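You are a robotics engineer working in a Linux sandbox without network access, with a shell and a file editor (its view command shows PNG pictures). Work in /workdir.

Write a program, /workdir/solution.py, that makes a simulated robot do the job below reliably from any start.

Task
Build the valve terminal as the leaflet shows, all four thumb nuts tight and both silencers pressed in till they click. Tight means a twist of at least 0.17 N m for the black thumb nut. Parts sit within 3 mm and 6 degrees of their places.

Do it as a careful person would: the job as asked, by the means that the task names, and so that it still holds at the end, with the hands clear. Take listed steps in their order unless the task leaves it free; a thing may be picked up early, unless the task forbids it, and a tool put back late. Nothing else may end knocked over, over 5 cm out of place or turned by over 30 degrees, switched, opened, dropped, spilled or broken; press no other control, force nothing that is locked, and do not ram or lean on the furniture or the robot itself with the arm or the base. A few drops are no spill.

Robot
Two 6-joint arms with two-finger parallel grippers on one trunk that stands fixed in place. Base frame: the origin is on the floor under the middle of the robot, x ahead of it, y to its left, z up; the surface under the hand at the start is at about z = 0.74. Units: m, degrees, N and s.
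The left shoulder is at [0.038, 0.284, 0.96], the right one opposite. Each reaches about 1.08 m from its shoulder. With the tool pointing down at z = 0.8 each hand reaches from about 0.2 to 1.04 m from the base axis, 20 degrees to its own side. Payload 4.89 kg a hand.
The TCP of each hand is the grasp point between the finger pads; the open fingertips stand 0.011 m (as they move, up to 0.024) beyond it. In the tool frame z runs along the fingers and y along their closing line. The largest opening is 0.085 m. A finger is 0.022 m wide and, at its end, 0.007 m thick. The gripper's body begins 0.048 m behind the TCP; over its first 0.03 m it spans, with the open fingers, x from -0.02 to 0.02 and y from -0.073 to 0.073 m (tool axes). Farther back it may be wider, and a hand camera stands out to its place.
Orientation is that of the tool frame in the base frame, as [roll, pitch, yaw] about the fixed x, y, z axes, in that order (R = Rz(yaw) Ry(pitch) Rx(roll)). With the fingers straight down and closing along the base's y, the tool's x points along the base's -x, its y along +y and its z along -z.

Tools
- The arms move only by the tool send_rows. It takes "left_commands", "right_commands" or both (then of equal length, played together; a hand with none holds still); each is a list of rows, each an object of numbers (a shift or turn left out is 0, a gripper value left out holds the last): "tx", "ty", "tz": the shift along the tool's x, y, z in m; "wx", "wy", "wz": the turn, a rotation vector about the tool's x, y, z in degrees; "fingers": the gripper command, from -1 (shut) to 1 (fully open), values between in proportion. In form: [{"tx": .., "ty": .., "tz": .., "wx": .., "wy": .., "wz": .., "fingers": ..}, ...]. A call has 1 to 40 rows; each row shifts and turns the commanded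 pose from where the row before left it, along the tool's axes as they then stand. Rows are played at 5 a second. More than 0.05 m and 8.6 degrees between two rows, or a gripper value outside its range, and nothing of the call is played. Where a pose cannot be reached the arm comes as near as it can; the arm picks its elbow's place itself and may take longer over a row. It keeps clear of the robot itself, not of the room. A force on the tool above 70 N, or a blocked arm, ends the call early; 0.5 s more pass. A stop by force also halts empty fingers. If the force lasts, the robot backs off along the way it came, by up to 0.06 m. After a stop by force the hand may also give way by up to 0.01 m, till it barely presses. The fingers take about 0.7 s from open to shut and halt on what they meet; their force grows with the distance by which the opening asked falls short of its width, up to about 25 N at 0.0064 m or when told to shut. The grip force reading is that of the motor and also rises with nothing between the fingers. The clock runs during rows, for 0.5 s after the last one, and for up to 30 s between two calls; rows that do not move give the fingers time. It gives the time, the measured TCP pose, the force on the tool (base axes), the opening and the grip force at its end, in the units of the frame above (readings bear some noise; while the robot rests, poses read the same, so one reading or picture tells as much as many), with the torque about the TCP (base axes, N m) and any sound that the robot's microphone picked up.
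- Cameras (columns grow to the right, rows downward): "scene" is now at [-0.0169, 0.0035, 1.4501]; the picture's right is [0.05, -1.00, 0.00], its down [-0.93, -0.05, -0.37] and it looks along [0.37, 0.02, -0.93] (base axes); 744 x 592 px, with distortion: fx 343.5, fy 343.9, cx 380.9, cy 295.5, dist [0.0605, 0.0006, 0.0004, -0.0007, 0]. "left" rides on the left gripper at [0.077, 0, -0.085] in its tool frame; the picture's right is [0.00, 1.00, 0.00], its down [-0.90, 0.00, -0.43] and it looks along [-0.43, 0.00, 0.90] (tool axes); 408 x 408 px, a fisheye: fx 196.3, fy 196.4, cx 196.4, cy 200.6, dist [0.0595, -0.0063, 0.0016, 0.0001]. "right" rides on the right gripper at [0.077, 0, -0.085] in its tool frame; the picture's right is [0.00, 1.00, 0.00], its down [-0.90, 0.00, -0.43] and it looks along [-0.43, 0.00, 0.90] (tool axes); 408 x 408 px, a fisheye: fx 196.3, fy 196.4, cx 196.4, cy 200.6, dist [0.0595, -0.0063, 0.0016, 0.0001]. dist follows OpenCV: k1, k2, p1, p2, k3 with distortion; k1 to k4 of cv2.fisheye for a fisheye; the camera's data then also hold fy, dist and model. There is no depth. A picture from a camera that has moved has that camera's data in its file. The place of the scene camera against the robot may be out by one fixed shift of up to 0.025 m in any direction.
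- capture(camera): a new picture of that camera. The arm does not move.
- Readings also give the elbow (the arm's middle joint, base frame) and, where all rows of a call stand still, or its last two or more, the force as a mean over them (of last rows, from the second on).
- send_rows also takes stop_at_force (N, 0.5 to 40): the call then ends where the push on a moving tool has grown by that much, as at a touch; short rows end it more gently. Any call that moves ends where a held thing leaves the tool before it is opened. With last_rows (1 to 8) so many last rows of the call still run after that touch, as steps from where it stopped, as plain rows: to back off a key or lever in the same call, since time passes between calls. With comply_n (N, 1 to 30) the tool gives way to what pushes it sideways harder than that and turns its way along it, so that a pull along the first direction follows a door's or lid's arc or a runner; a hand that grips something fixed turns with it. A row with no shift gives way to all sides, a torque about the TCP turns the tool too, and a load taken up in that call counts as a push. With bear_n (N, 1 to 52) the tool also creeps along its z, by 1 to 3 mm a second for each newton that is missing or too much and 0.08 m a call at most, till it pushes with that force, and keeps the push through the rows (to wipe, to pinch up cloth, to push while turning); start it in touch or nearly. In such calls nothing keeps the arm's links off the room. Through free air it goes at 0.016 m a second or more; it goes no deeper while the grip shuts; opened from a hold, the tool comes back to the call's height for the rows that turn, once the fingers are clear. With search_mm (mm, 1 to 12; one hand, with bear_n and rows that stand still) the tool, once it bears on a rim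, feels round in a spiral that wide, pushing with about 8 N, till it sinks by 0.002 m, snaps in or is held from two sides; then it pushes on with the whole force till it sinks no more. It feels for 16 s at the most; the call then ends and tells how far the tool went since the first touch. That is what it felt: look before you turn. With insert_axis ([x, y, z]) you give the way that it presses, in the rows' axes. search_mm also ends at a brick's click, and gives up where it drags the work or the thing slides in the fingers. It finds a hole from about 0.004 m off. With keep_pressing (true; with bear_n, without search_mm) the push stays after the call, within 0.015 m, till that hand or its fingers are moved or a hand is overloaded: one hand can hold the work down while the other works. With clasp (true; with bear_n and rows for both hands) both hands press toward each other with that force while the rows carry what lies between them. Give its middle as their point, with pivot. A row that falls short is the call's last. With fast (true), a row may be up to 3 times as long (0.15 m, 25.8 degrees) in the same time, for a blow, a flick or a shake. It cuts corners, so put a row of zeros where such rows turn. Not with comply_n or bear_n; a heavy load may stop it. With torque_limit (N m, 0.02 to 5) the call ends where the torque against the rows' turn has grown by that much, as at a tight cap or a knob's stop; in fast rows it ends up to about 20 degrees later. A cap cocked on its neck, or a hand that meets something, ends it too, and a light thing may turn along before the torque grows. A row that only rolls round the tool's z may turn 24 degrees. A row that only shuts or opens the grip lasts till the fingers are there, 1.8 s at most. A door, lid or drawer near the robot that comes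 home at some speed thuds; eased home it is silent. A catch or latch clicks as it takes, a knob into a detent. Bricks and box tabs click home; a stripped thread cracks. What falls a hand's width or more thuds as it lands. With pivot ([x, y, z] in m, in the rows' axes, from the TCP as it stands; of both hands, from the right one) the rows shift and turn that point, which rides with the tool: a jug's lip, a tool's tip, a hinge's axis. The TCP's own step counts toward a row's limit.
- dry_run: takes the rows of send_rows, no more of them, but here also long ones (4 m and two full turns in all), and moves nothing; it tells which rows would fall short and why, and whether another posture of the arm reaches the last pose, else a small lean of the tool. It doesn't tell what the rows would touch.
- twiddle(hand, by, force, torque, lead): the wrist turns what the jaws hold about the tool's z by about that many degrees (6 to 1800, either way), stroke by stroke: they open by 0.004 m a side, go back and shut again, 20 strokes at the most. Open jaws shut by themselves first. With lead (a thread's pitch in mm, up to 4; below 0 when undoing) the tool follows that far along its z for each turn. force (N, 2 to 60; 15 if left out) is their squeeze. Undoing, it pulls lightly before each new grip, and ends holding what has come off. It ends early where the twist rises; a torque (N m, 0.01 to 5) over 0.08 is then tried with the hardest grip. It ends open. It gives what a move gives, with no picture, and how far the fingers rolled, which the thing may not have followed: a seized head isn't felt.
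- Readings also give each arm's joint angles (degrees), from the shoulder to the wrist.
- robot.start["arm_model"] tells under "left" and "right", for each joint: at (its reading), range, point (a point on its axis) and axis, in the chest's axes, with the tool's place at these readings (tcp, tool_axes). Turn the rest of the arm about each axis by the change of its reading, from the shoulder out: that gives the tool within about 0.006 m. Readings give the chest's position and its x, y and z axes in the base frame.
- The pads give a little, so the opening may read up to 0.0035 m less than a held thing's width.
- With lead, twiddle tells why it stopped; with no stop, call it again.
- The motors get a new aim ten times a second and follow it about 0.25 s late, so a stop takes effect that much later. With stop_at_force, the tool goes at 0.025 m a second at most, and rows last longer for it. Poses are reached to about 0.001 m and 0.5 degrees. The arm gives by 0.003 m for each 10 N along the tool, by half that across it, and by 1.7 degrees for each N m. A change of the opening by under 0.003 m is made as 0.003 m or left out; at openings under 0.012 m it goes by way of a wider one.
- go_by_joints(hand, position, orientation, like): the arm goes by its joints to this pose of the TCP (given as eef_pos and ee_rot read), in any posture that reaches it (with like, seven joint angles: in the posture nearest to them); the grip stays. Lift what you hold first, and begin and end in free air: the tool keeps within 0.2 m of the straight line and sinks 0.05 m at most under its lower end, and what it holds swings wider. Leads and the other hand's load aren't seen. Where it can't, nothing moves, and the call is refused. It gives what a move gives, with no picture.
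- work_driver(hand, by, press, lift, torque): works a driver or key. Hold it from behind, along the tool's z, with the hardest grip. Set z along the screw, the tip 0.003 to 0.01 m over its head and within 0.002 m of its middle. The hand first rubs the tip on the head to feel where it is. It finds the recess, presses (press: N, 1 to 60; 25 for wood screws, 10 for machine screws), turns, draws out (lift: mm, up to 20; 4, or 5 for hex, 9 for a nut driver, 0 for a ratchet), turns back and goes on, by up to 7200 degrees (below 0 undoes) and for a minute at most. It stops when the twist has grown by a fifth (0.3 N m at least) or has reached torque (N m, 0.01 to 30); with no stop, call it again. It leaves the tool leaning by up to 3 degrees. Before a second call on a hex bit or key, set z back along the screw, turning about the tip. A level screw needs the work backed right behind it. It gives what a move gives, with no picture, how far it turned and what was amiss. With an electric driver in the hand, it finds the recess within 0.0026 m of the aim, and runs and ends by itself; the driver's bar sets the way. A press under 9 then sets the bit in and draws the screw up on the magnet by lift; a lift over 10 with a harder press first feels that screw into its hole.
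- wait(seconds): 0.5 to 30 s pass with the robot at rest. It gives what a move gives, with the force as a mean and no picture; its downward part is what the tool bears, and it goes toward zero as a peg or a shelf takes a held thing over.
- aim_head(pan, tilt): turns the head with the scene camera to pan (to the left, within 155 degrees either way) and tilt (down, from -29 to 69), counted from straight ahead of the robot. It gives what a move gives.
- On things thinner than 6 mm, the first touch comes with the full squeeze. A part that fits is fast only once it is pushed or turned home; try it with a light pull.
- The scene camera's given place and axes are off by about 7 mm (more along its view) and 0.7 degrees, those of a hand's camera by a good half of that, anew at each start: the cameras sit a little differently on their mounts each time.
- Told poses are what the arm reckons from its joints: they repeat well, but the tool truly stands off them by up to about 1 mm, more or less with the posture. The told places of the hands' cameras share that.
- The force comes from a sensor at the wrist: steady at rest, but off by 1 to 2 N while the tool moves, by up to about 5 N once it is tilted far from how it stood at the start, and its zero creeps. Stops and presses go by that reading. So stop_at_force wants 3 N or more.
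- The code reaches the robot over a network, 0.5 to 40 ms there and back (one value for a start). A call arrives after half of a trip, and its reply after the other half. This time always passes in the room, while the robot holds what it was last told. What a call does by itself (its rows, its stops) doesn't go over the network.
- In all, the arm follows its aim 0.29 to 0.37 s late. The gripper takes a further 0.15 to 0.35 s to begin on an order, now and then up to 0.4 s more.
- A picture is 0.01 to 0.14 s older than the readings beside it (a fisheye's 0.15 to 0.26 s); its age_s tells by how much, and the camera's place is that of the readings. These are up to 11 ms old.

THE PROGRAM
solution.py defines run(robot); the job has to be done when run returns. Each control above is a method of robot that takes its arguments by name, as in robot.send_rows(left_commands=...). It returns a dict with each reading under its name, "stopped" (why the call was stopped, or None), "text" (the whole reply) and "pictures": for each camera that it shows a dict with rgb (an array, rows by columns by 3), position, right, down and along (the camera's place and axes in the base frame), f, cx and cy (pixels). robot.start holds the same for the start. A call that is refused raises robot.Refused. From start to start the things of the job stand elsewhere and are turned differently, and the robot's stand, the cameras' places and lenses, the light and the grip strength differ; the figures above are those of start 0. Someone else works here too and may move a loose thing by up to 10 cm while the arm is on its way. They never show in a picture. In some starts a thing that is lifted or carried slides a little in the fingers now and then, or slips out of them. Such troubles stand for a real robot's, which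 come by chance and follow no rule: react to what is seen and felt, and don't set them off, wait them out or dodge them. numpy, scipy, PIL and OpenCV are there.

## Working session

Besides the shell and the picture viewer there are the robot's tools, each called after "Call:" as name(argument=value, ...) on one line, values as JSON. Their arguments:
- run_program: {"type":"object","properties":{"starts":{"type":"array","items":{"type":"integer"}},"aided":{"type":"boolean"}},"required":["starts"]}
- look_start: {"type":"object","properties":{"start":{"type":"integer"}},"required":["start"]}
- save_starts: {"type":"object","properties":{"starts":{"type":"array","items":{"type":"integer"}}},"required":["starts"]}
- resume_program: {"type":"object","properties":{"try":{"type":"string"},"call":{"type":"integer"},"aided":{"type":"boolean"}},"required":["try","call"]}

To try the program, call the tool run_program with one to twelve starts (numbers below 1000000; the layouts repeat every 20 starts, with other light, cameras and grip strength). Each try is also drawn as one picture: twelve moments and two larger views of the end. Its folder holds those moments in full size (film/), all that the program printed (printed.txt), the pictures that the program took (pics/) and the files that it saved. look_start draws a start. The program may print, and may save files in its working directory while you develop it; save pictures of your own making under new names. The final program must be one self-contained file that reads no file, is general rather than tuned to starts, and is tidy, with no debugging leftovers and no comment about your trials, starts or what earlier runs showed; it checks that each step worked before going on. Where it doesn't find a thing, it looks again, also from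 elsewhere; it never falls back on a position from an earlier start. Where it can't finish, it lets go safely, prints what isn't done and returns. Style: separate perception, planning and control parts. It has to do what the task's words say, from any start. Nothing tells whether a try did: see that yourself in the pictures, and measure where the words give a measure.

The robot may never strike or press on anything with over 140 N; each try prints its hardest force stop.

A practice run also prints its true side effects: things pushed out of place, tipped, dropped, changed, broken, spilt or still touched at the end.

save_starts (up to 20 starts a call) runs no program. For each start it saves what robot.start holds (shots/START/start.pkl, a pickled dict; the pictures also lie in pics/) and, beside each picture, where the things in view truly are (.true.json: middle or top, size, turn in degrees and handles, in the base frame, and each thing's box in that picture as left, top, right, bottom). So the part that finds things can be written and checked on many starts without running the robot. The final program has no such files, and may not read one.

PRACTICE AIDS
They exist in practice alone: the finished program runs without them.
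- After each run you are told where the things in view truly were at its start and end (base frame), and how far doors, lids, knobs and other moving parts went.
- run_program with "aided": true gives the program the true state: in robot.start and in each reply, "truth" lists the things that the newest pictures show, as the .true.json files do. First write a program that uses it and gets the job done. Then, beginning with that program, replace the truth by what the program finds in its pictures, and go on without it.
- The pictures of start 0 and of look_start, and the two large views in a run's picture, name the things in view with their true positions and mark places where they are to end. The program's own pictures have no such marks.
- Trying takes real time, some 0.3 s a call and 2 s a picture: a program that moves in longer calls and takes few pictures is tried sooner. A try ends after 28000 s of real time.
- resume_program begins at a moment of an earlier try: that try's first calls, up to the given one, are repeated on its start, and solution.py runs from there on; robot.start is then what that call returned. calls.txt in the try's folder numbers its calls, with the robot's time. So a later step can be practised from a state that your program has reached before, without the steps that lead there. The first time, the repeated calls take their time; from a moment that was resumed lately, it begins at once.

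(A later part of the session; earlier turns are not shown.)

```bash
cd /workdir/dev; cat src/m_grasps.py src/p_hand.py
```

```text
STAND_OFF = 0.065
STEEPEST = 62
FINGER_ROOM = 0.0015
SPREAD_TO_TAKE, SPREAD_TO_LET_GO = 0.012, 0.008


@dataclass(eq=False)
class Grasp:
    """The tool's pose in a part's frame, and the directions that may point up when the part is set down so."""
    pose: np.ndarray
    width: float
    opening: float
    cost: float
    stands: list


def tools_round(kind, axis, width, point, depth, aside=0, yaw_step=30):
    """Tool poses from all sides with the fingertips so far past a spot of the part, and beside it (in mm)."""
    part, offset = Body(kind.shape, pose()), pose((aside * MM, 0, depth * MM - fingertip(width * MM)))
    for angle, side in itertools.product(range(0, 360, 15), (1, -1)):
        along = spin(axis * angle) @ np.roll(axis, 1)
        tool = pose(np.array(point) * MM, np.c_[np.cross(side * axis, along), side * axis, along]) @ offset
        if Body(hand_shape(width + 3), tool).distance(part, MM) >= 0:
            for yaw in range(0, 180, yaw_step) if kind.round and not axis[2] else [0]:
                yield turned(Z * yaw) @ tool


@functools.lru_cache(maxsize=None)
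def grasps_of(kind):
    grasps = []
    for rank, (axis, width, point, depths) in enumerate(kind.pinches):
        for depth in depths:
            for tool in tools_round(kind, axis, width, point, depth):
                hand = carry(tool, hand_shape(width).corners)
                stands = [up for up in kind.stands if angle_between(-tool[:3, 2], np.array(up)) < STEEPEST
                          and (hand @ up).min() > (kind.shape.corners @ up).min() + FINGER_ROOM]
                grasps.append(Grasp(tool, width * MM, width * MM + SPREAD_TO_TAKE,
                                    0.3 * rank + 0.06 * (depths[0] - depth), stands))
    return grasps


@functools.lru_cache(maxsize=None)
def makeshift_grasps(kind):
    """Grasps with the fingertips, barely opened, for a part that has fallen into a tight place."""
    spots = [(axis, width, point) for axis, width, point, _ in kind.pinches]
    spots += [(axis, width, point) for axis, width, *ranges in kind.edges for point in itertools.product(*ranges)]
    return [Grasp(tool, width * MM, (width + 7) * MM,
                  abs(aside) / 10 + np.linalg.norm(np.array(point) * MM - kind.shape.middle) / 0.025, [])
            for axis, width, point in spots for aside in (0, -7, 7)
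            for tool in tools_round(kind, axis, width, point, 2, aside, 15)]


@functools.lru_cache(maxsize=None)
def leads_to_slot(kind, grasp, moves):
    """Whether a part taken with this grasp may be mounted in so many moves, if nothing is in the way."""
    if moves == 1:
        return lean_of(grasp.pose) < kind.slot_lean
    return any(stands_ready(kind, up, moves - 1) for up in grasp.stands)


@functools.lru_cache(maxsize=None)
def stands_ready(kind, up, moves):
    return any(up in grasp.stands and leads_to_slot(kind, grasp, moves) for grasp in grasps_of(kind))


@dataclass(eq=False)
class Transfer:
    """One arm takes a part with a grasp and brings it to a pose: into its slot if final, else onto the mat."""
    arm: Arm
    grasp: Grasp
    target: np.ndarray
    final: bool


class Planner:
    """Finds ways to bring a part to a slot; it is set down and taken anew where it must be turned or handed on.

    Without a slot it finds ways to move the part to a free spot. Spots near the shunned points come last."""

    TRIALS = 1500

    def __init__(self, bench, part, slot, penalties, shunned):
        self.bench, self.part, self.slot, self.penalties, self.shunned = bench, part, slot, penalties, shunned
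        self.obstacles, self.trials = bench.obstacles(without=part), 0
        self.others = [other for other in bench.loose if other is not part]

    def can_grip(self, arm, tool, width, opening):
        """Whether the hand can go along its fingers to this pose, shut there, and rise, while trials are left."""
        self.trials += 1
        opened, shut = Space(arm, self.obstacles, opening), Space(arm, self.obstacles, width)
        return (self.trials < self.TRIALS
                and all(shut.room(shifted(tool, Z * height)) > FINGER_ROOM for height in (0, 0.02, 0.05, 0.09))
                and all(opened.room(backed(tool, distance)) > FINGER_ROOM for distance in (0, 0.02, 0.04, STAND_OFF)))

    def transfers(self):
        """First moves that lead to the slot, the best first. A tilted part is first put on level ground."""
        if self.slot and any(self.bench.seated(self.slot).distance(other, MM) < 0 for other in self.others):
            return
        for moves in range(1 if self.slot and is_level(self.part, 4) else 2, 5):
            self.trials = 0
            yield from self.search(self.part.pose, moves)
        if not self.slot:
            self.trials = 0
            yield from self.rescues()

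    def search(self, frame, moves):
        kind, costs = self.part.kind, {}
        for grasp in grasps_of(kind):
            if lean_of(frame @ grasp.pose) < STEEPEST and leads_to_slot(kind, grasp, moves):
                leans = [lean_of(grasp.pose)] if moves == 1 else [
                    angle_between(-grasp.pose[:3, 2], np.array(up)) for up in self.stands(grasp, moves)]
                costs[grasp] = grasp.cost + (min(leans) / 45) ** 3
        for arm, grasp in self.grips(frame, costs):
            tool = frame @ grasp.pose
            if moves == 1:
                targets = self.seats(arm, grasp, tool)
            else:
                targets = (spot for up in self.stands(grasp, moves)
                           for spot in itertools.islice(self.spots(arm, grasp, tool, up), 4)
                           if not self.slot or any(self.search(spot, moves - 1)))
            for target in itertools.islice(targets, 2):
                yield Transfer(arm, grasp, target, moves == 1)

    def rescues(self):
        """Moves that bring the part onto the mat, tilted as it lies, with any grasp that there is room for."""
        frame = self.part.pose
        rooms = {grasp: self.finger_room(frame, grasp, self.obstacles[::-1])
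                 for grasp in makeshift_grasps(self.part.kind) if lean_of(frame @ grasp.pose) < STEEPEST + 8}
        costs = {grasp: grasp.cost - 0.2 * room / MM for grasp, room in rooms.items() if room > FINGER_ROOM}
        for arm, grasp in self.grips(frame, costs):
            for target in itertools.islice(self.spots(arm, grasp, frame @ grasp.pose, frame[2, :3]), 2):
                yield Transfer(arm, grasp, target, False)

    def grips(self, frame, costs):
        """Up to six grasps for each arm with which it can take the part at that pose, the best first."""
        options = sorted(((cost + arm.strain(frame @ grasp.pose) + penalty(frame @ grasp.pose), arm, grasp)
                          for grasp, cost in costs.items() for arm, penalty in self.penalties.items()),
                         key=lambda option: option[0])
        options[:40] = sorted(options[:40],
                              key=lambda option: option[0] - 0.1 * self.finger_room(frame, option[2], self.others) / MM)
        given = []
        for cost, arm, grasp in options:
            if (cost < np.inf and given.count(arm) < 6
                    and self.can_grip(arm, frame @ grasp.pose, grasp.width, grasp.opening)):
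                given.append(arm)
                yield arm, grasp

    @staticmethod
    def finger_room(frame, grasp, bodies):
        """The gap between the open hand and the nearest of the bodies, at most 5 mm."""
        hand, room = Body(hand_shape(round(grasp.opening / MM)), frame @ grasp.pose), 0.005
        for body in bodies:
            room = room if room < 0 else hand.distance(body, room)
        return room

    def stands(self, grasp, moves):
        return [up for up in grasp.stands if stands_ready(self.part.kind, up, moves - 1)]

    def reachable(self, arm, grasp, tool, frames):
        """Those of the part's poses at which the hand can let go of it, the easiest first."""
        effort = lambda frame: arm.strain(frame @ grasp.pose) + gap(tool, frame @ grasp.pose)[1] / 300
        return (frame for frame in sorted(frames, key=effort)
                if self.can_grip(arm, frame @ grasp.pose, grasp.width, grasp.width + SPREAD_TO_LET_GO))

    def seats(self, arm, grasp, tool):
        yaws = range(0, 360, 15) if self.part.kind.round else [0]
        return self.reachable(arm, grasp, tool, [self.bench.seat(self.slot) @ turned(Z * yaw) for yaw in yaws])

    def free_points(self):
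        """Points on the mat with room round them, the best first."""
        grid = itertools.product(np.arange(-0.34, 0.35, 0.04), np.arange(-0.1, 0.11, 0.04), [0])
        points = carry(self.bench.mat.pose, list(grid))
        things = [carry(body.pose, body.shape.skin) for body in self.obstacles]
        things = np.vstack([skin[skin[:, 2] > MAT_TOP + 0.003] for skin in things])
        room = np.array([np.linalg.norm((things - point)[:, :2], axis=1).min() for point in points])
        inside = [self.bench.manifold.clearance(point + Z * 0.01) < MM for point in points]
        cost = (0.15 * np.linalg.norm(points - self.part.middle, axis=1) - room.clip(0, 0.09)
                + 0.15 * np.linalg.norm(points[:, :2] - (0.5, 0), axis=1) + 0.4 * (0.42 - points[:, 0]).clip(0)
                + sum(0.05 * (np.linalg.norm((points - point)[:, :2], axis=1) < 0.07) for point in self.shunned))
        return [points[index] for index in np.argsort(cost) if room[index] > 0.035 and not inside[index]]

    def spots(self, arm, grasp, tool, up):
        """Poses on the mat to set the part down in, with the direction up pointing upward."""
        kind, tried = self.part.kind, []
        for point in self.free_points:
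            if self.trials >= self.TRIALS or any(np.linalg.norm(point - other) < 0.07 for other in tried):
                continue
            tried.append(point)
            parts = [lying(kind, np.array(up), yaw, point, MAT_TOP) for yaw in range(0, 360, 30)]
            frames = [part.pose for part in parts
                      if all(part.moved(Z * 0.012).distance(body, 0.02) > 0.01 for body in self.obstacles)]
            yield from itertools.islice(self.reachable(arm, grasp, tool, frames), 1)


def screwing_range(arm, obstacles, tool, width):
    """The widest range of yaws, from the highest down, through which an upright hand can roll at a place."""
    solution, spaces = arm.solve(tool), [Space(arm, obstacles, width + spread) for spread in (0, SPREAD_TO_LET_GO)]
    if not solution:
        return []
    free = lambda yaw: all(space.room(pointing_down(tool[:3, 3] + Z * height, yaw)) > 0.003
                           for space in spaces for height in (0, 0.03))
    yaws = np.arange(144, -145, -6) - arm.side * solution[0][0]
    return max((list(run) for is_free, run in itertools.groupby(yaws, free) if is_free), key=len, default=[])


# =====================================================================================
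# Control
# =====================================================================================

class Setback(Exception):
    """A step did not work out as planned."""


@dataclass(eq=False)
class Load(Part):
    """A held part; its pose is in the tool frame."""
    grasp: Grasp = None


class Hand:
    """One arm with its gripper and camera. Its aim is the pose that the arm was last told to take."""

    def __init__(self, robot, name):
        self.robot, self.name, self.reply = robot, name, robot.start
        self.arm = Arm(robot.start["arm_model"][name], np.array(robot.start["chest position"]))
        self.aim, self.load, self.camera, self.snaps = self.tool, None, None, 0

    def reading(self, key):
        return self.reply[f"{self.name}_{key}"]

    @property
    def tool(self):
        rotation = Rotation.from_euler("xyz", self.reading("ee_rot"), degrees=True)
        return pose(self.reading("eef_pos"), rotation.as_matrix())

    @property
    def width(self):
        return self.load.grasp.width if self.load else self.reading("width")

    def holds(self, width):
        return -0.0045 < self.reading("width") - width < 0.0025 and self.reading("grasp_force") > 2

    @property
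    def grips_something(self):
        return self.reading("width") > 0.004 and self.reading("grasp_force") > 10

    def space(self, obstacles):
        return Space(self.arm, obstacles, self.width, self.load)

    def rows(self, poses):
        steps = [inverse(a) @ b for a, b in zip([self.aim, *poses], poses)]
        return [dict(zip(("tx", "ty", "tz", "wx", "wy", "wz"), np.r_[step[:3, 3], spin_of(step[:3, :3])].tolist()))
                for step in steps]

    def path(self, corners, step=0.04, turn=8.0, pause=1):
        poses = []
        for start, corner in zip([self.aim, *corners], corners):
            if not alike(start, corner, 1e-5, 0.01):
                poses += glide(self.arm, start, corner, step, turn) + [corner] * pause
        return poses or [self.aim]

    def send(self, rows, **options):
        """Play rows. Tells whether the robot stopped them early."""
        self.reply = self.robot.send_rows(**{f"{self.name}_commands": rows}, **options)
        self.snaps += "heard: snap" in self.reply["text"]
        if self.load and not self.holds(self.load.grasp.width):
            name, self.aim, self.load = self.load.kind.name, self.tool, None
            raise Setback(f"the {name} slipped out of the fingers")
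        return bool(self.reply["stopped"])

    def play(self, poses, **options):
        for first in range(0, len(poses), 40):
            batch = poses[first:first + 40]
            stopped = self.send(self.rows(batch), **options)
            self.aim = batch[-1]
            if stopped or not alike(self.aim, self.tool, 0.02, 10):
                return True
        return False

    def rest(self):
        """Wait till the arm stands still."""
        for _ in range(5):
            before = self.tool
            self.reply = self.robot.wait(seconds=0.5)
            if alike(before, self.tool, 0.0003, 0.15):
                return

    def reaches(self, *corners):
        """Whether the robot can follow a way without meeting itself."""
        rows = self.rows(self.path(corners, step=0.1, turn=25, pause=0))
        return len(rows) <= 40 and "every row" in self.robot.dry_run(**{f"{self.name}_commands": rows})["text"]

    def move(self, *corners):
        """Go through free air, and make sure of having arrived."""
        for way in (corners, corners[-1:], corners[-1:]):
            stopped = self.play(self.path(way, pause=2))
            if stopped or gap(self.aim, self.tool)[0] > MM:
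                self.rest()
            distance, angle = gap(self.aim, self.tool)
            if not stopped and distance < 1.2 * MM and angle < 0.7:
                error = inverse(self.aim) @ self.tool
                self.aim = self.aim @ pose(0.3 * error[:3, 3], spin(0.3 * spin_of(error[:3, :3])))
                return
            self.aim = self.tool
            if stopped:
                break
        if stopped or distance > 3 * MM:
            raise Setback("the arm did not get where it was sent")

    def travel(self, goal, obstacles):
        """Go round the obstacles to a pose. Tells whether there was a way."""
        route = self.space(obstacles).route(self.aim, goal)
        if not route or not self.reaches(*route):
            return False
        self.move(*route)
        return True

    def feel(self, goal, step=MM, force=4):
        """Go straight toward a pose till something is touched. Tells whether that happened."""
        way = unit(goal[:3, 3] - self.aim[:3, 3])
        touched = self.play(self.path([goal], step), stop_at_force=force)
        if touched:
            self.aim = shifted(goal, way * ((self.tool - goal)[:3, 3] @ way))
        return touched

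    def is_hemmed_in(self):
        """Whether something holds the load from both sides, across the fingers' closing line."""
        middle, across = self.aim, unit(np.cross(self.aim[:3, 1], Z))
        touches = [self.feel(shifted(middle, across * reach)) for reach in (0.006, -0.006)]
        self.move(middle)
        return all(touches)

    def roll(self, angle, per_row=24, advance=0.0, **options):
        """Turn about the fingers' axis, clockwise from above if positive.

        Gives the angle turned, and whether the torque limit ended the turn."""
        count, before = int(np.ceil(abs(angle) / per_row)) or 1, self.reading("joint angles")[-1]
        stopped = self.send([{"wz": float(angle / count), "tz": float(advance / count)}] * count + [{}] * 2, **options)
        resisted = stopped and "torque grew" in self.reply["text"]
        if stopped:
            self.rest()
        self.aim = self.tool if stopped else self.aim @ pose(Z * advance, spin(Z * angle))
        return abs(self.reading("joint angles")[-1] - before), resisted

    def bear(self, force):
        self.send([{}] * 5, bear_n=force)
        self.aim = shifted(self.aim, Z * (self.tool - self.aim)[2, 3])

    def set_opening(self, width):
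        self.send([{"fingers": float(2 * width / 0.085 - 1)}])

    def let_go(self, width):
        self.load = None
        self.set_opening(width)

    def withdraw(self, distance=STAND_OFF):
        self.move(backed(self.aim, distance))

    def picture(self):
        self.rest()
        data = self.robot.capture(camera=self.name)["pictures"][self.name]
        self.camera = self.camera or Camera(data, CAMERA_MOUNT)
        return Picture(data["rgb"], self.camera, self.tool, hand_shape(round(self.width / MM)))
```

```bash
cd /workdir/dev; cat src/q_job.py
```

```text
def spread_views(earlier, slant):
    """A merit for viewpoints: that far off the vertical, and away from the earlier directions."""
    return lambda tool, sight: (min([60] + [angle_between(sight, other) for other in earlier]) / 40
                                - abs(angle_between(sight, Z) - slant) / 40)


class Lookout:
    """Takes the hands where their cameras see what the bench needs to know. One hand works, the other is parked."""

    TRAVEL_WIDTH = 0.04

    def __init__(self, robot):
        self.robot, self.hands = robot, [Hand(robot, name) for name in HANDS]
        self.hand = self.bench = None
        self.sweeps = 0

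    def use(self, arm):
        """Make the hand of that arm the working one; with None both are parked."""
        if self.hand and self.hand.arm is not arm:
            middle = pointing_down((0.45, 0.25 * self.hand.arm.side, 1.1))
            obstacles = self.bench.obstacles()
            if not self.hand.travel(self.hand.arm.park, obstacles) and not (
                    self.hand.travel(middle, obstacles) and self.hand.travel(self.hand.arm.park, obstacles)):
                raise Setback("there is no way to park the arm")
        self.hand = next((hand for hand in self.hands if hand.arm is arm), None)
        return self.hand

    def take_stock(self):
        for hand in self.hands:
            hand.move(raised(hand.aim, 1.15), hand.arm.park)
            hand.set_opening(self.TRAVEL_WIDTH)
        self.look_over_table()
        for hand in self.hands:
            self.use(hand.arm)
            self.calibrate_camera()
        self.sweep()

    def look_over_table(self):
        for pan, tilt in ((0, 55), (0, 65), (25, 55), (-25, 55), (0, 40)):
            self.robot.aim_head(pan=pan, tilt=tilt)
            data = self.robot.capture(camera="scene")["pictures"]["scene"]
            axes = Rotation.from_matrix(np.c_[data["right"], data["down"], data["along"]]).as_matrix()
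            picture = Picture(data["rgb"], Camera(data, pose()), pose(data["position"], axes))
            mat = find_mat(picture)
            if mat:
                self.bench = Bench(picture, mat)
                return
        raise Setback("the work mat is nowhere to be seen")

    def look(self, target, distance, merit, more_obstacles=()):
        """A list with one picture of the target from the best viewpoint; empty if none can be reached."""
        obstacles = self.bench.obstacles() + list(more_obstacles)
        failed = []
        for tool in self.hand.space(obstacles).viewpoints(self.hand.aim, target, distance, merit):
            if any(alike(tool, other, 0.06, 45) for other in failed):
                continue
            if self.hand.travel(tool, obstacles):
                return [self.hand.picture()]
            failed.append(tool)
            if len(failed) == 12:
                break
        return []

    def look_round(self, target, distance, count, slant=25, earlier=()):
        """The earlier pictures and so many more of the target, each from another side."""
        pictures = list(earlier)
        for _ in range(count):
            merit = spread_views([unit(p.eye - target) for p in pictures], slant)
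            new = self.look(target, distance, merit)
            if not new and len(pictures) < 2 and not self.hand.load:
                self.use(next(hand.arm for hand in self.hands if hand is not self.hand))
                new = self.look(target, distance, merit)
            pictures += new
        if len(pictures) < 2:
            raise Setback("the camera cannot get to where it should look from")
        return pictures

    def calibrate_camera(self):
        """Learn how the working hand's camera sits on its mount, and where the manifold stands."""
        bench = self.bench
        doubt = [bench.leaflet.moved(-bench.mat.pose[:3, 1] * 0.05)]

        def rolled(yaw):
            wanted = pointing_down(0 * Z, yaw * self.hand.arm.side)
            return lambda tool, sight: sight[2] - gap(tool, wanted)[1] / 60

        for distance in (0.28, 0.36, 0.24):
            pictures = self.look(bench.manifold.middle, distance, rolled(0), doubt)
            if not pictures:
                continue
            bench.manifold = orient_manifold(bench.manifold, pictures)
            middle = carry(bench.manifold.pose, (-0.026, 0, 0))
            for yaw in (-100, -10, 80):
                pictures += self.look(middle, 0.17, rolled(yaw), doubt)
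            pictures += self.look(middle, 0.2, lambda tool, sight: -angle_between(sight, Z - 0.6 * X) / 30, doubt)
            self.hand.camera.mount = CAMERA_MOUNT
            if calibrate(bench.manifold, pictures, []) > 0.42:
                bench.refine_furniture(pictures)
                return
            bench.manifold = find_manifold(pictures, bench.mat, bench.leaflet)
        raise Setback("the manifold cannot be made out")

    def sweep(self):
        """Look over the whole work area, each time from other places."""
        across, rows, slant = (((0, 0.21, 0.42), (-0.1, 0.12), 0), ((0.08, 0.28, 0.48), (-0.14, 0.02, 0.22), 25),
                               ((-0.05, 0.14, 0.35, 0.5), (-0.08, 0.1, 0.3), 35))[self.sweeps % 3]
        self.sweeps += 1
        pictures = []
        for hand in sorted(self.hands, key=lambda hand: hand is not self.hand):
            self.use(hand.arm)
            for number, y in enumerate(rows):
                for x in across[::(-1) ** number]:
                    target = carry(self.bench.mat.pose, (-hand.arm.side * x, y, 0))
                    pictures += self.look(target, 0.27, lambda tool, sight: -abs(angle_between(sight, Z) - slant) / 30
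                                          - gap(tool, pointing_down(0 * Z))[1] / (100 + 10 * slant))
        self.bench.refine_furniture(pictures)
        self.bench.update_parts(pictures)

    def search_near(self, point):
        """Look for parts round a point, and make sure of the manifold if that is in view."""
        target = np.r_[point[:2], max(MAT_TOP, self.bench.terrain.height(point)) + 0.02]
        pictures = self.look_round(target, 0.24, 3)
        if np.linalg.norm(self.bench.manifold.middle - target) < 0.2 and not self.bench.track_manifold(pictures):
            self.bench.regain_manifold(pictures)
        self.bench.update_parts(pictures, target)

    def examine(self, part):
        """The part as close pictures show it, and those pictures."""
        point, pictures = part.middle, []
        for slant in (25, 38):
            pictures = self.look_round(point, 0.17, 2, slant, pictures)
            self.bench.update_parts(pictures, point, [part])
            found = [other for other in self.bench.loose
                     if other.kind is part.kind and np.linalg.norm(other.middle - point) < 0.02]
            if found and found[0].pose[2, 2] > 0.998 and not self.bench.terrain.uneven(point):
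                break
        if not found:
            raise Setback(f"the {part.kind.name} is no longer where it was seen")
        return found[0], pictures


def next_probe(touches):
    """The likeliest offset of a hole, given the offsets tried and their touches' heights over its rim.

    A low touch was in the hole's chamfer."""
    offsets = np.array(list(itertools.product(np.arange(-10, 11), np.arange(-10, 11), [0]))) * 0.5 * MM
    odds, rim = np.exp(-0.5 * np.sum(offsets ** 2, axis=1) / 0.0015 ** 2), max([0] + [height for _, height in touches])
    for offset, height in touches:
        away = np.linalg.norm(offsets - offset, axis=1)
        odds[away < 0.6 * MM] *= 1e-4
        odds[away <= 1.7 * MM] *= 10 if height < rim - 1.5 * MM else 0.5
    return offsets[odds.argmax()]


class Fitter:
    """Builds the terminal, step by step as the leaflet lists them."""

    ATTEMPTS = 20
    CLEAR_OF_STUDS = 0.095
    PITCH = MM
    FIRM_TWIST, LEAST_TWIST = 0.27, 0.21  # N m; a tight thumb nut takes 0.17
    WIGGLES = ((0, 0), (0, 0), (3, 0), (0, 1.3), (0, -1.3), (-3, 0), (6, 0), (0, 2.6), (0, -2.6))

    def __init__(self, robot):
        self.robot, self.lookout = robot, Lookout(robot)
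        self.failed_grasps, self.spots_used, self.last_handled = [], [], None

    @property
    def bench(self):
        return self.lookout.bench

    @property
    def hand(self):
        return self.lookout.hand

    @property
    def open_slots(self):
        return [slot for slot in LEAFLET_STEPS if not self.bench or self.bench.filled.get(slot) != 0]

    def build(self):
        self.lookout.take_stock()
        attempts = collections.Counter()
        while self.open_slots:
            slot = self.open_slots[0]
            attempts[slot] += 1
            if attempts[slot] > self.ATTEMPTS:
                raise Setback(f"the {slot.name} could not be fitted")
            try:
                self.work_on(slot)
            except (Setback, self.robot.Refused) as reason:
                print(f"{slot.name}: {reason}")
                self.get_clear()

    def work_on(self, slot):
        self.put_aside()
        if slot not in self.bench.filled:
            self.advance(slot)
        elif slot.kind is THUMB_NUT:
            self.tighten(slot)
        else:
            self.press_home(slot)

    def get_clear(self):
        """Lift the hand off the work. A part that has slipped but still hangs in the fingers is first let down."""
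        hand = self.hand
        with contextlib.suppress(Setback):
            if hand:
                hand.rest()
            if hand and hand.grips_something and not hand.load:
                hand.feel(shifted(hand.aim, Z * (TABLE_HEIGHT - hand.aim[2, 3])), 0.004)
                hand.set_opening(min(hand.width + SPREAD_TO_TAKE, 0.085))
                hand.withdraw()
            if hand and hand.aim[2, 3] < TABLE_HEIGHT + 0.2:
                hand.feel(shifted(hand.aim, Z * 0.05), 0.005, 10)

    def planner(self, part, slot):
        def penalty(hand):
            return lambda tool: 0.5 * (hand is not self.hand) + 1.5 * sum(
                alike(tool, failed, 0.008, 20) for failed in self.failed_grasps)
        return Planner(self.bench, part, slot, {hand.arm: penalty(hand) for hand in self.lookout.hands},
                       self.spots_used)

    def choose_part(self, slot):
        """A loose part for the slot. If one has gone missing, it is looked for first."""
        lookout, spares = self.lookout, lambda: self.bench.spares(slot.kind)
        point, self.last_handled = self.last_handled, None
        if point is not None:
            searches = [functools.partial(lookout.search_near, spot) for spot in (point, *self.bench.nooks(point))]
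            for search in [*searches, lookout.sweep]:
                if spares()[1]:
                    search()
        while not spares()[0]:
            if lookout.sweeps > 3:
                raise Setback(f"no {slot.kind.name} can be found")
            lookout.sweep()
        seat = self.bench.seat(slot)[:3, 3]
        return min(spares()[0], key=lambda part: np.linalg.norm(part.middle - seat))

    def advance(self, slot):
        """Make one move toward filling the slot, or else one that makes room. The manifold is cleared first."""
        part = self.choose_part(slot)
        if self.bench.stray:
            return self.dig_out(self.bench.stray)
        part, pictures = self.inspect(part, slot)
        if not self.transfer(part, pictures, slot):
            hindrance = self.bench.hindrance(part, slot)
            if not (hindrance and self.transfer(*self.inspect(hindrance))):
                self.dig_out(part)

    def dig_out(self, part):
        """Bring a part to a free spot, or else take off an unfastened part that is mounted beside it."""
        if not self.transfer(*self.inspect(part)):
            neighbour = self.bench.neighbour(part)
            if not (neighbour and self.transfer(self.bench.unmount(neighbour), [])):
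                raise Setback(f"there is no way to take the {part.kind.name}")

    def inspect(self, part, slot=None):
        """Examine a part with the hand that is likely to take it."""
        first = next(self.planner(part, slot).transfers(), None)
        self.lookout.use(first.arm if first else min((hand.arm for hand in self.lookout.hands),
                                                     key=lambda arm: np.linalg.norm(arm.base - part.middle)))
        self.last_handled = part.middle
        return self.lookout.examine(part)

    def transfer(self, part, pictures, slot=None):
        """Bring a part to the slot, or put it where it can be taken better. Tells whether there was a way."""
        transfer = self.approach(part, slot)
        if not transfer:
            return False
        self.take(part, transfer.grasp, pictures)
        if not self.carry_over(transfer.target, self.CLEAR_OF_STUDS - slot.place[2] * MM if transfer.final else 0.03):
            raise Setback(f"there is no way to carry the {part.kind.name}")
        if transfer.final:
            self.mount(slot, inverse(self.bench.seat(slot)) @ transfer.target)
        else:
            self.set_down(transfer.target)
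        return True

    def approach(self, part, slot):
        """Bring a hand before the part, for the best transfer that the robot can carry out; None if there is none."""
        for transfer in self.planner(part, slot).transfers():
            hand, grip = self.lookout.use(transfer.arm), transfer.grasp.pose
            start, end = part.pose @ grip, transfer.target @ grip
            if (hand.reaches(backed(start, STAND_OFF), start, shifted(start, Z * 0.1))
                    and hand.reaches(shifted(end, Z * 0.1), end, backed(end, STAND_OFF))
                    and hand.travel(backed(start, STAND_OFF), self.bench.obstacles())):
                return transfer
        return None

    def take(self, part, grasp, pictures):
        hand = self.hand
        hand.set_opening(grasp.opening)
        if not self.bench.confirm(part, pictures + [hand.picture()]):
            raise Setback(f"the {part.kind.name} has moved")
        tool = part.pose @ grasp.pose
        hand.move(backed(tool, STAND_OFF - 0.005))
        if not hand.feel(tool, 0.005, 5):
            hand.move(tool)
        arrived = alike(hand.tool, tool, 0.003, 2)
        if arrived:
            hand.set_opening(0)
        if arrived and hand.holds(grasp.width):
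            self.bench.loose.remove(part)
            off = (inverse(tool) @ hand.tool)[:3, 3] * (1, 0, 1)
            hand.load = Load(part.shape, inverse(grasp.pose @ pose(off)), part.kind, part.quality, grasp)
            space = hand.space(self.bench.obstacles())
            lifts = [shifted(hand.aim, Z * height) for height in (0.03, 0.05, 0.07, 0.09)]
            if not hand.feel(next((lift for lift in lifts if space.room(lift) > 0.005), lifts[-1]), 0.005, 12):
                return
        self.failed_grasps += [tool, tool @ turned(Z * 180)]
        trouble = "is caught on something" if hand.load else "did not come between the fingers"
        hand.let_go(grasp.opening)
        hand.withdraw()
        raise Setback(f"the {part.kind.name} {trouble}")

    def carry_over(self, frame, height):
        """Carry the load to that height above a pose of its own. Tells whether there was a way."""
        try:
            return self.hand.travel(shifted(frame @ inverse(self.hand.load.pose), Z * height), self.bench.obstacles())
        finally:
            self.last_handled = self.hand.tool[:3, 3]

    def set_down(self, frame):
        """Lower the load toward a pose of its own till it rests on something, and let go."""
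        hand, load = self.hand, self.hand.load
        tool = frame @ inverse(load.pose)
        if not hand.feel(shifted(tool, Z * 0.006), 0.003):
            hand.feel(shifted(tool, -Z * 0.008))
        self.bench.loose.append(Part(load.shape, hand.tool @ load.pose, load.kind, load.quality))
        self.spots_used.append(frame[:3, 3])
        hand.let_go(load.grasp.width + SPREAD_TO_LET_GO)
        hand.withdraw()

    def put_aside(self):
        """Set down on the mat what the working hand still holds."""
        if not (self.hand and self.hand.load):
            return
        hand, load = self.hand, self.hand.load
        planner = self.planner(Part(load.shape, hand.aim @ load.pose, load.kind), None)
        now_up = planner.part.pose[2, :3]
        for up in [*sorted(load.grasp.stands, key=lambda up: -(now_up @ up)), now_up]:
            for frame in itertools.islice(planner.spots(hand.arm, load.grasp, hand.aim, up), 8):
                if hand.reaches(frame @ load.grasp.pose) and self.carry_over(frame, 0.03):
                    return self.set_down(frame)
        self.set_down(shifted(planner.part.pose, Z * (TABLE_HEIGHT - planner.part.middle[2])))

    def sight_slot(self):
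        """Measure the manifold, and the load if there is one, in a new picture."""
        hand, picture, held = self.hand, self.hand.picture(), []
        if hand.load:
            hand.load.pose = measure_load(hand.load, picture)
            held = [Body(hand.load.shape, picture.carrier @ hand.load.pose)]
        if not self.bench.track_manifold([picture], held):
            self.bench.regain_manifold(self.lookout.look_round(self.bench.manifold.middle, 0.27, 2))
            raise Setback("the manifold was not where it had been")
        return picture

    def mount(self, slot, spun):
        """Put the load on its stud or into its port, spun as planned if it is round."""
        hand, load = self.hand, self.hand.load
        seated = lambda: self.bench.seat(slot) @ spun @ inverse(load.pose)
        self.sight_slot()
        hand.move(raised(seated(), hand.aim[2, 3]))
        if hand.feel(shifted(seated(), Z * (slot.entry + 0.01)), 0.005):
            raise Setback("something stands over the slot")
        self.sight_slot()
        hand.snaps = 0
        self.slide_home(slot, self.find_entry(slot, seated()))
        if lean_of(hand.aim) > 10 and not hand.is_hemmed_in():
            raise Setback(f"the {slot.kind.name} went down beside its place")
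        hand.let_go(load.grasp.width + SPREAD_TO_LET_GO)
        hand.withdraw()
        picture = self.sight_slot()
        if not slot.rest:
            distance, angle = self.bench.misfit(slot, [picture])
            if distance > 0.005 or angle > 5:
                raise Setback(f"the {slot.kind.name} does not sit at its place")
        self.bench.filled[slot] = slot.rest
        self.last_handled, self.spots_used, self.lookout.sweeps = None, [], 1

    def find_entry(self, slot, seated):
        """Probe till the load goes over its stud or into its port. Gives the tool's pose for its place below."""
        hand, touches = self.hand, []
        while len(touches) < 24:
            offset = next_probe(touches)
            tool = shifted(seated, offset)
            above = shifted(tool, Z * (slot.entry + 0.004))
            hand.move(raised(hand.aim, above[2, 3]), above)
            hand.feel(shifted(tool, Z * (slot.entry - 0.005)), force=5)
            height = (hand.tool - tool)[2, 3] - slot.entry
            if height < -0.003:
                return tool
            touches.append((offset, height))
        hand.move(shifted(hand.aim, Z * 0.02))
        raise Setback(f"the {slot.kind.name} does not go on")

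    def slide_home(self, slot, tool):
        """Lower the load till it rests. If it lands too high it is tipped and swung a little, at last drawn off."""
        hand = self.hand
        for tip, yaw in self.WIGGLES:
            height = (hand.aim - tool)[2, 3]
            pivot = self.bench.manifold.pose @ pose(slot.foot + Z * min(slot.entry - height, 0.03))
            wiggled = pivot @ turned((tip, 0, yaw)) @ inverse(pivot) @ tool
            if tip or yaw:
                hand.move(shifted(wiggled, Z * (height + 0.003)))
            if not (height > 0.02 and hand.feel(shifted(wiggled, Z * 0.018), 0.004, 10)
                    or hand.feel(shifted(wiggled, Z * (slot.rest - 0.005)), force=5 if slot.rest else 8)):
                hand.move(shifted(tool, Z * (slot.entry + 0.015)))
                raise Setback(f"the {slot.kind.name} comes to rest on nothing")
            if (hand.tool - wiggled)[2, 3] < slot.rest + min(0.006, (slot.entry - slot.rest) / 2):
                return
        if not hand.feel(shifted(tool, Z * (slot.entry + 0.015)), 0.004, 15):
            raise Setback(f"the {slot.kind.name} does not slide down")

    def go_over(self, slot, choose):
        """Bring a hand above a slot. choose gives for an arm a tool pose there, or None."""
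        for hand in sorted(self.lookout.hands, key=lambda hand: hand is not self.hand):
            tool = choose(hand.arm)
            if tool is not None and self.lookout.use(hand.arm).travel(backed(tool, STAND_OFF), self.bench.obstacles()):
                return hand
        raise Setback(f"no hand gets to the {slot.name}")

    def tighten(self, slot):
        """Run a thumb nut down with a light grip, stroke by stroke, and tighten it with a firm one."""
        bench, grasp = self.bench, max(grasps_of(THUMB_NUT), key=lambda grasp: -grasp.cost - lean_of(grasp.pose))
        place = lambda: (bench.seat(slot, 1.5 * MM) @ grasp.pose)[:3, 3]
        around = [body for body in bench.obstacles() if gap(body.pose, bench.seat(slot, bench.filled[slot]))[0] > 1e-6]
        ranges = {hand.arm: screwing_range(hand.arm, around, pointing_down(place()), grasp.width)
                  for hand in self.lookout.hands}
        hand = self.go_over(slot, lambda arm: pointing_down(place(), ranges[arm][0]) if len(ranges[arm]) > 8 else None)
        yaws, opening = ranges[hand.arm], grasp.width + SPREAD_TO_LET_GO
        hand.set_opening(opening)
        self.sight_slot()
        start, stroke = pointing_down(place(), yaws[0]), yaws[0] - yaws[-1]
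        hand.move(backed(start, STAND_OFF - 0.005))
        try:
            if hand.feel(start, 0.005, 5):
                raise Setback("the fingers did not get round the thumb nut")
            self.screw(slot, start, stroke, grasp.width)
        finally:
            hand.let_go(opening)
            hand.withdraw()
        bench.filled[slot] = 0.0

    def screw(self, slot, start, stroke, width):
        """The nut is tight when two strokes with the firm grip have ended at the torque limit."""
        hand, turns, snug, stops, limit = self.hand, 0.0, False, 0, self.FIRM_TWIST
        for _ in range(int(2.5 * slot.rest / self.PITCH * 360 / stroke)):
            hand.move(start)
            hand.set_opening(0 if snug else width - 0.0035)
            if not hand.holds(width):
                del self.bench.filled[slot]
                raise Setback("the thumb nut is not on its stud")
            if snug:
                angle, resisted = hand.roll(min(stroke, 120), per_row=4, torque_limit=limit)
                stops += resisted
                limit = self.FIRM_TWIST if resisted else max(self.LEAST_TWIST, limit - 0.03)
                if stops == 2:
                    return
            else:
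                angle, resisted = hand.roll(stroke, advance=self.PITCH * stroke / 360, torque_limit=0.1)
            turns += angle / 360
            snug = resisted or stops > 0 or turns > slot.rest / self.PITCH + 0.7
            hand.set_opening(width + SPREAD_TO_LET_GO)
            hand.roll(-angle)
        raise Setback("the thumb nut does not get tight")

    def press_home(self, slot):
        """Press a silencer in with the tips of the shut fingers till it clicks."""
        bench, snaps = self.bench, self.hand.snaps
        place = lambda: carry(bench.seat(slot), Z * (SILENCER.high[2] + fingertip(0)))

        def choose(arm):
            space, tools = Space(arm, bench.obstacles(), 0), [pointing_down(place(), yaw) for yaw in range(0, 360, 30)]
            return min((tool for tool in tools if space.room(shifted(tool, Z * 0.008)) > 0.003), default=None,
                       key=lambda tool: arm.strain(tool) + gap(tool, self.hand.aim)[1] / 300)

        hand = self.go_over(slot, choose)
        hand.set_opening(0)
        self.sight_slot()
        tool, hand.snaps = pose(place(), hand.aim[:3, :3]), snaps
        hand.move(shifted(tool, Z * 0.012))
        there = hand.feel(shifted(tool, -Z * 0.004))
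        for force in (20, 28, 36):
            if there and not hand.snaps:
                hand.bear(force)
        height = (hand.tool - tool)[2, 3]
        hand.withdraw()
        hand.set_opening(Lookout.TRAVEL_WIDTH)
        if not there:
            del bench.filled[slot]
            raise Setback("the silencer is not in its port")
        if not hand.snaps and height > slot.rest / 2:
            raise Setback("the silencer did not click")
        bench.filled[slot] = 0.0

    def finish(self):
        """Put down what is still held, take the hands away, and tell what is not done."""
        for step in (self.put_aside, lambda: self.lookout.use(None)):
            try:
                step()
            except (Setback, self.robot.Refused) as reason:
                print(reason)
        missing = [slot.name for slot in self.open_slots]
        print("Not done: " + ", ".join(missing) if missing else "The valve terminal is built.")


def run(robot):
    fitter = Fitter(robot)
    try:
        fitter.build()
    except (Setback, robot.Refused) as reason:
        print(f"Stopping: {reason}")
    finally:
        fitter.finish()
```

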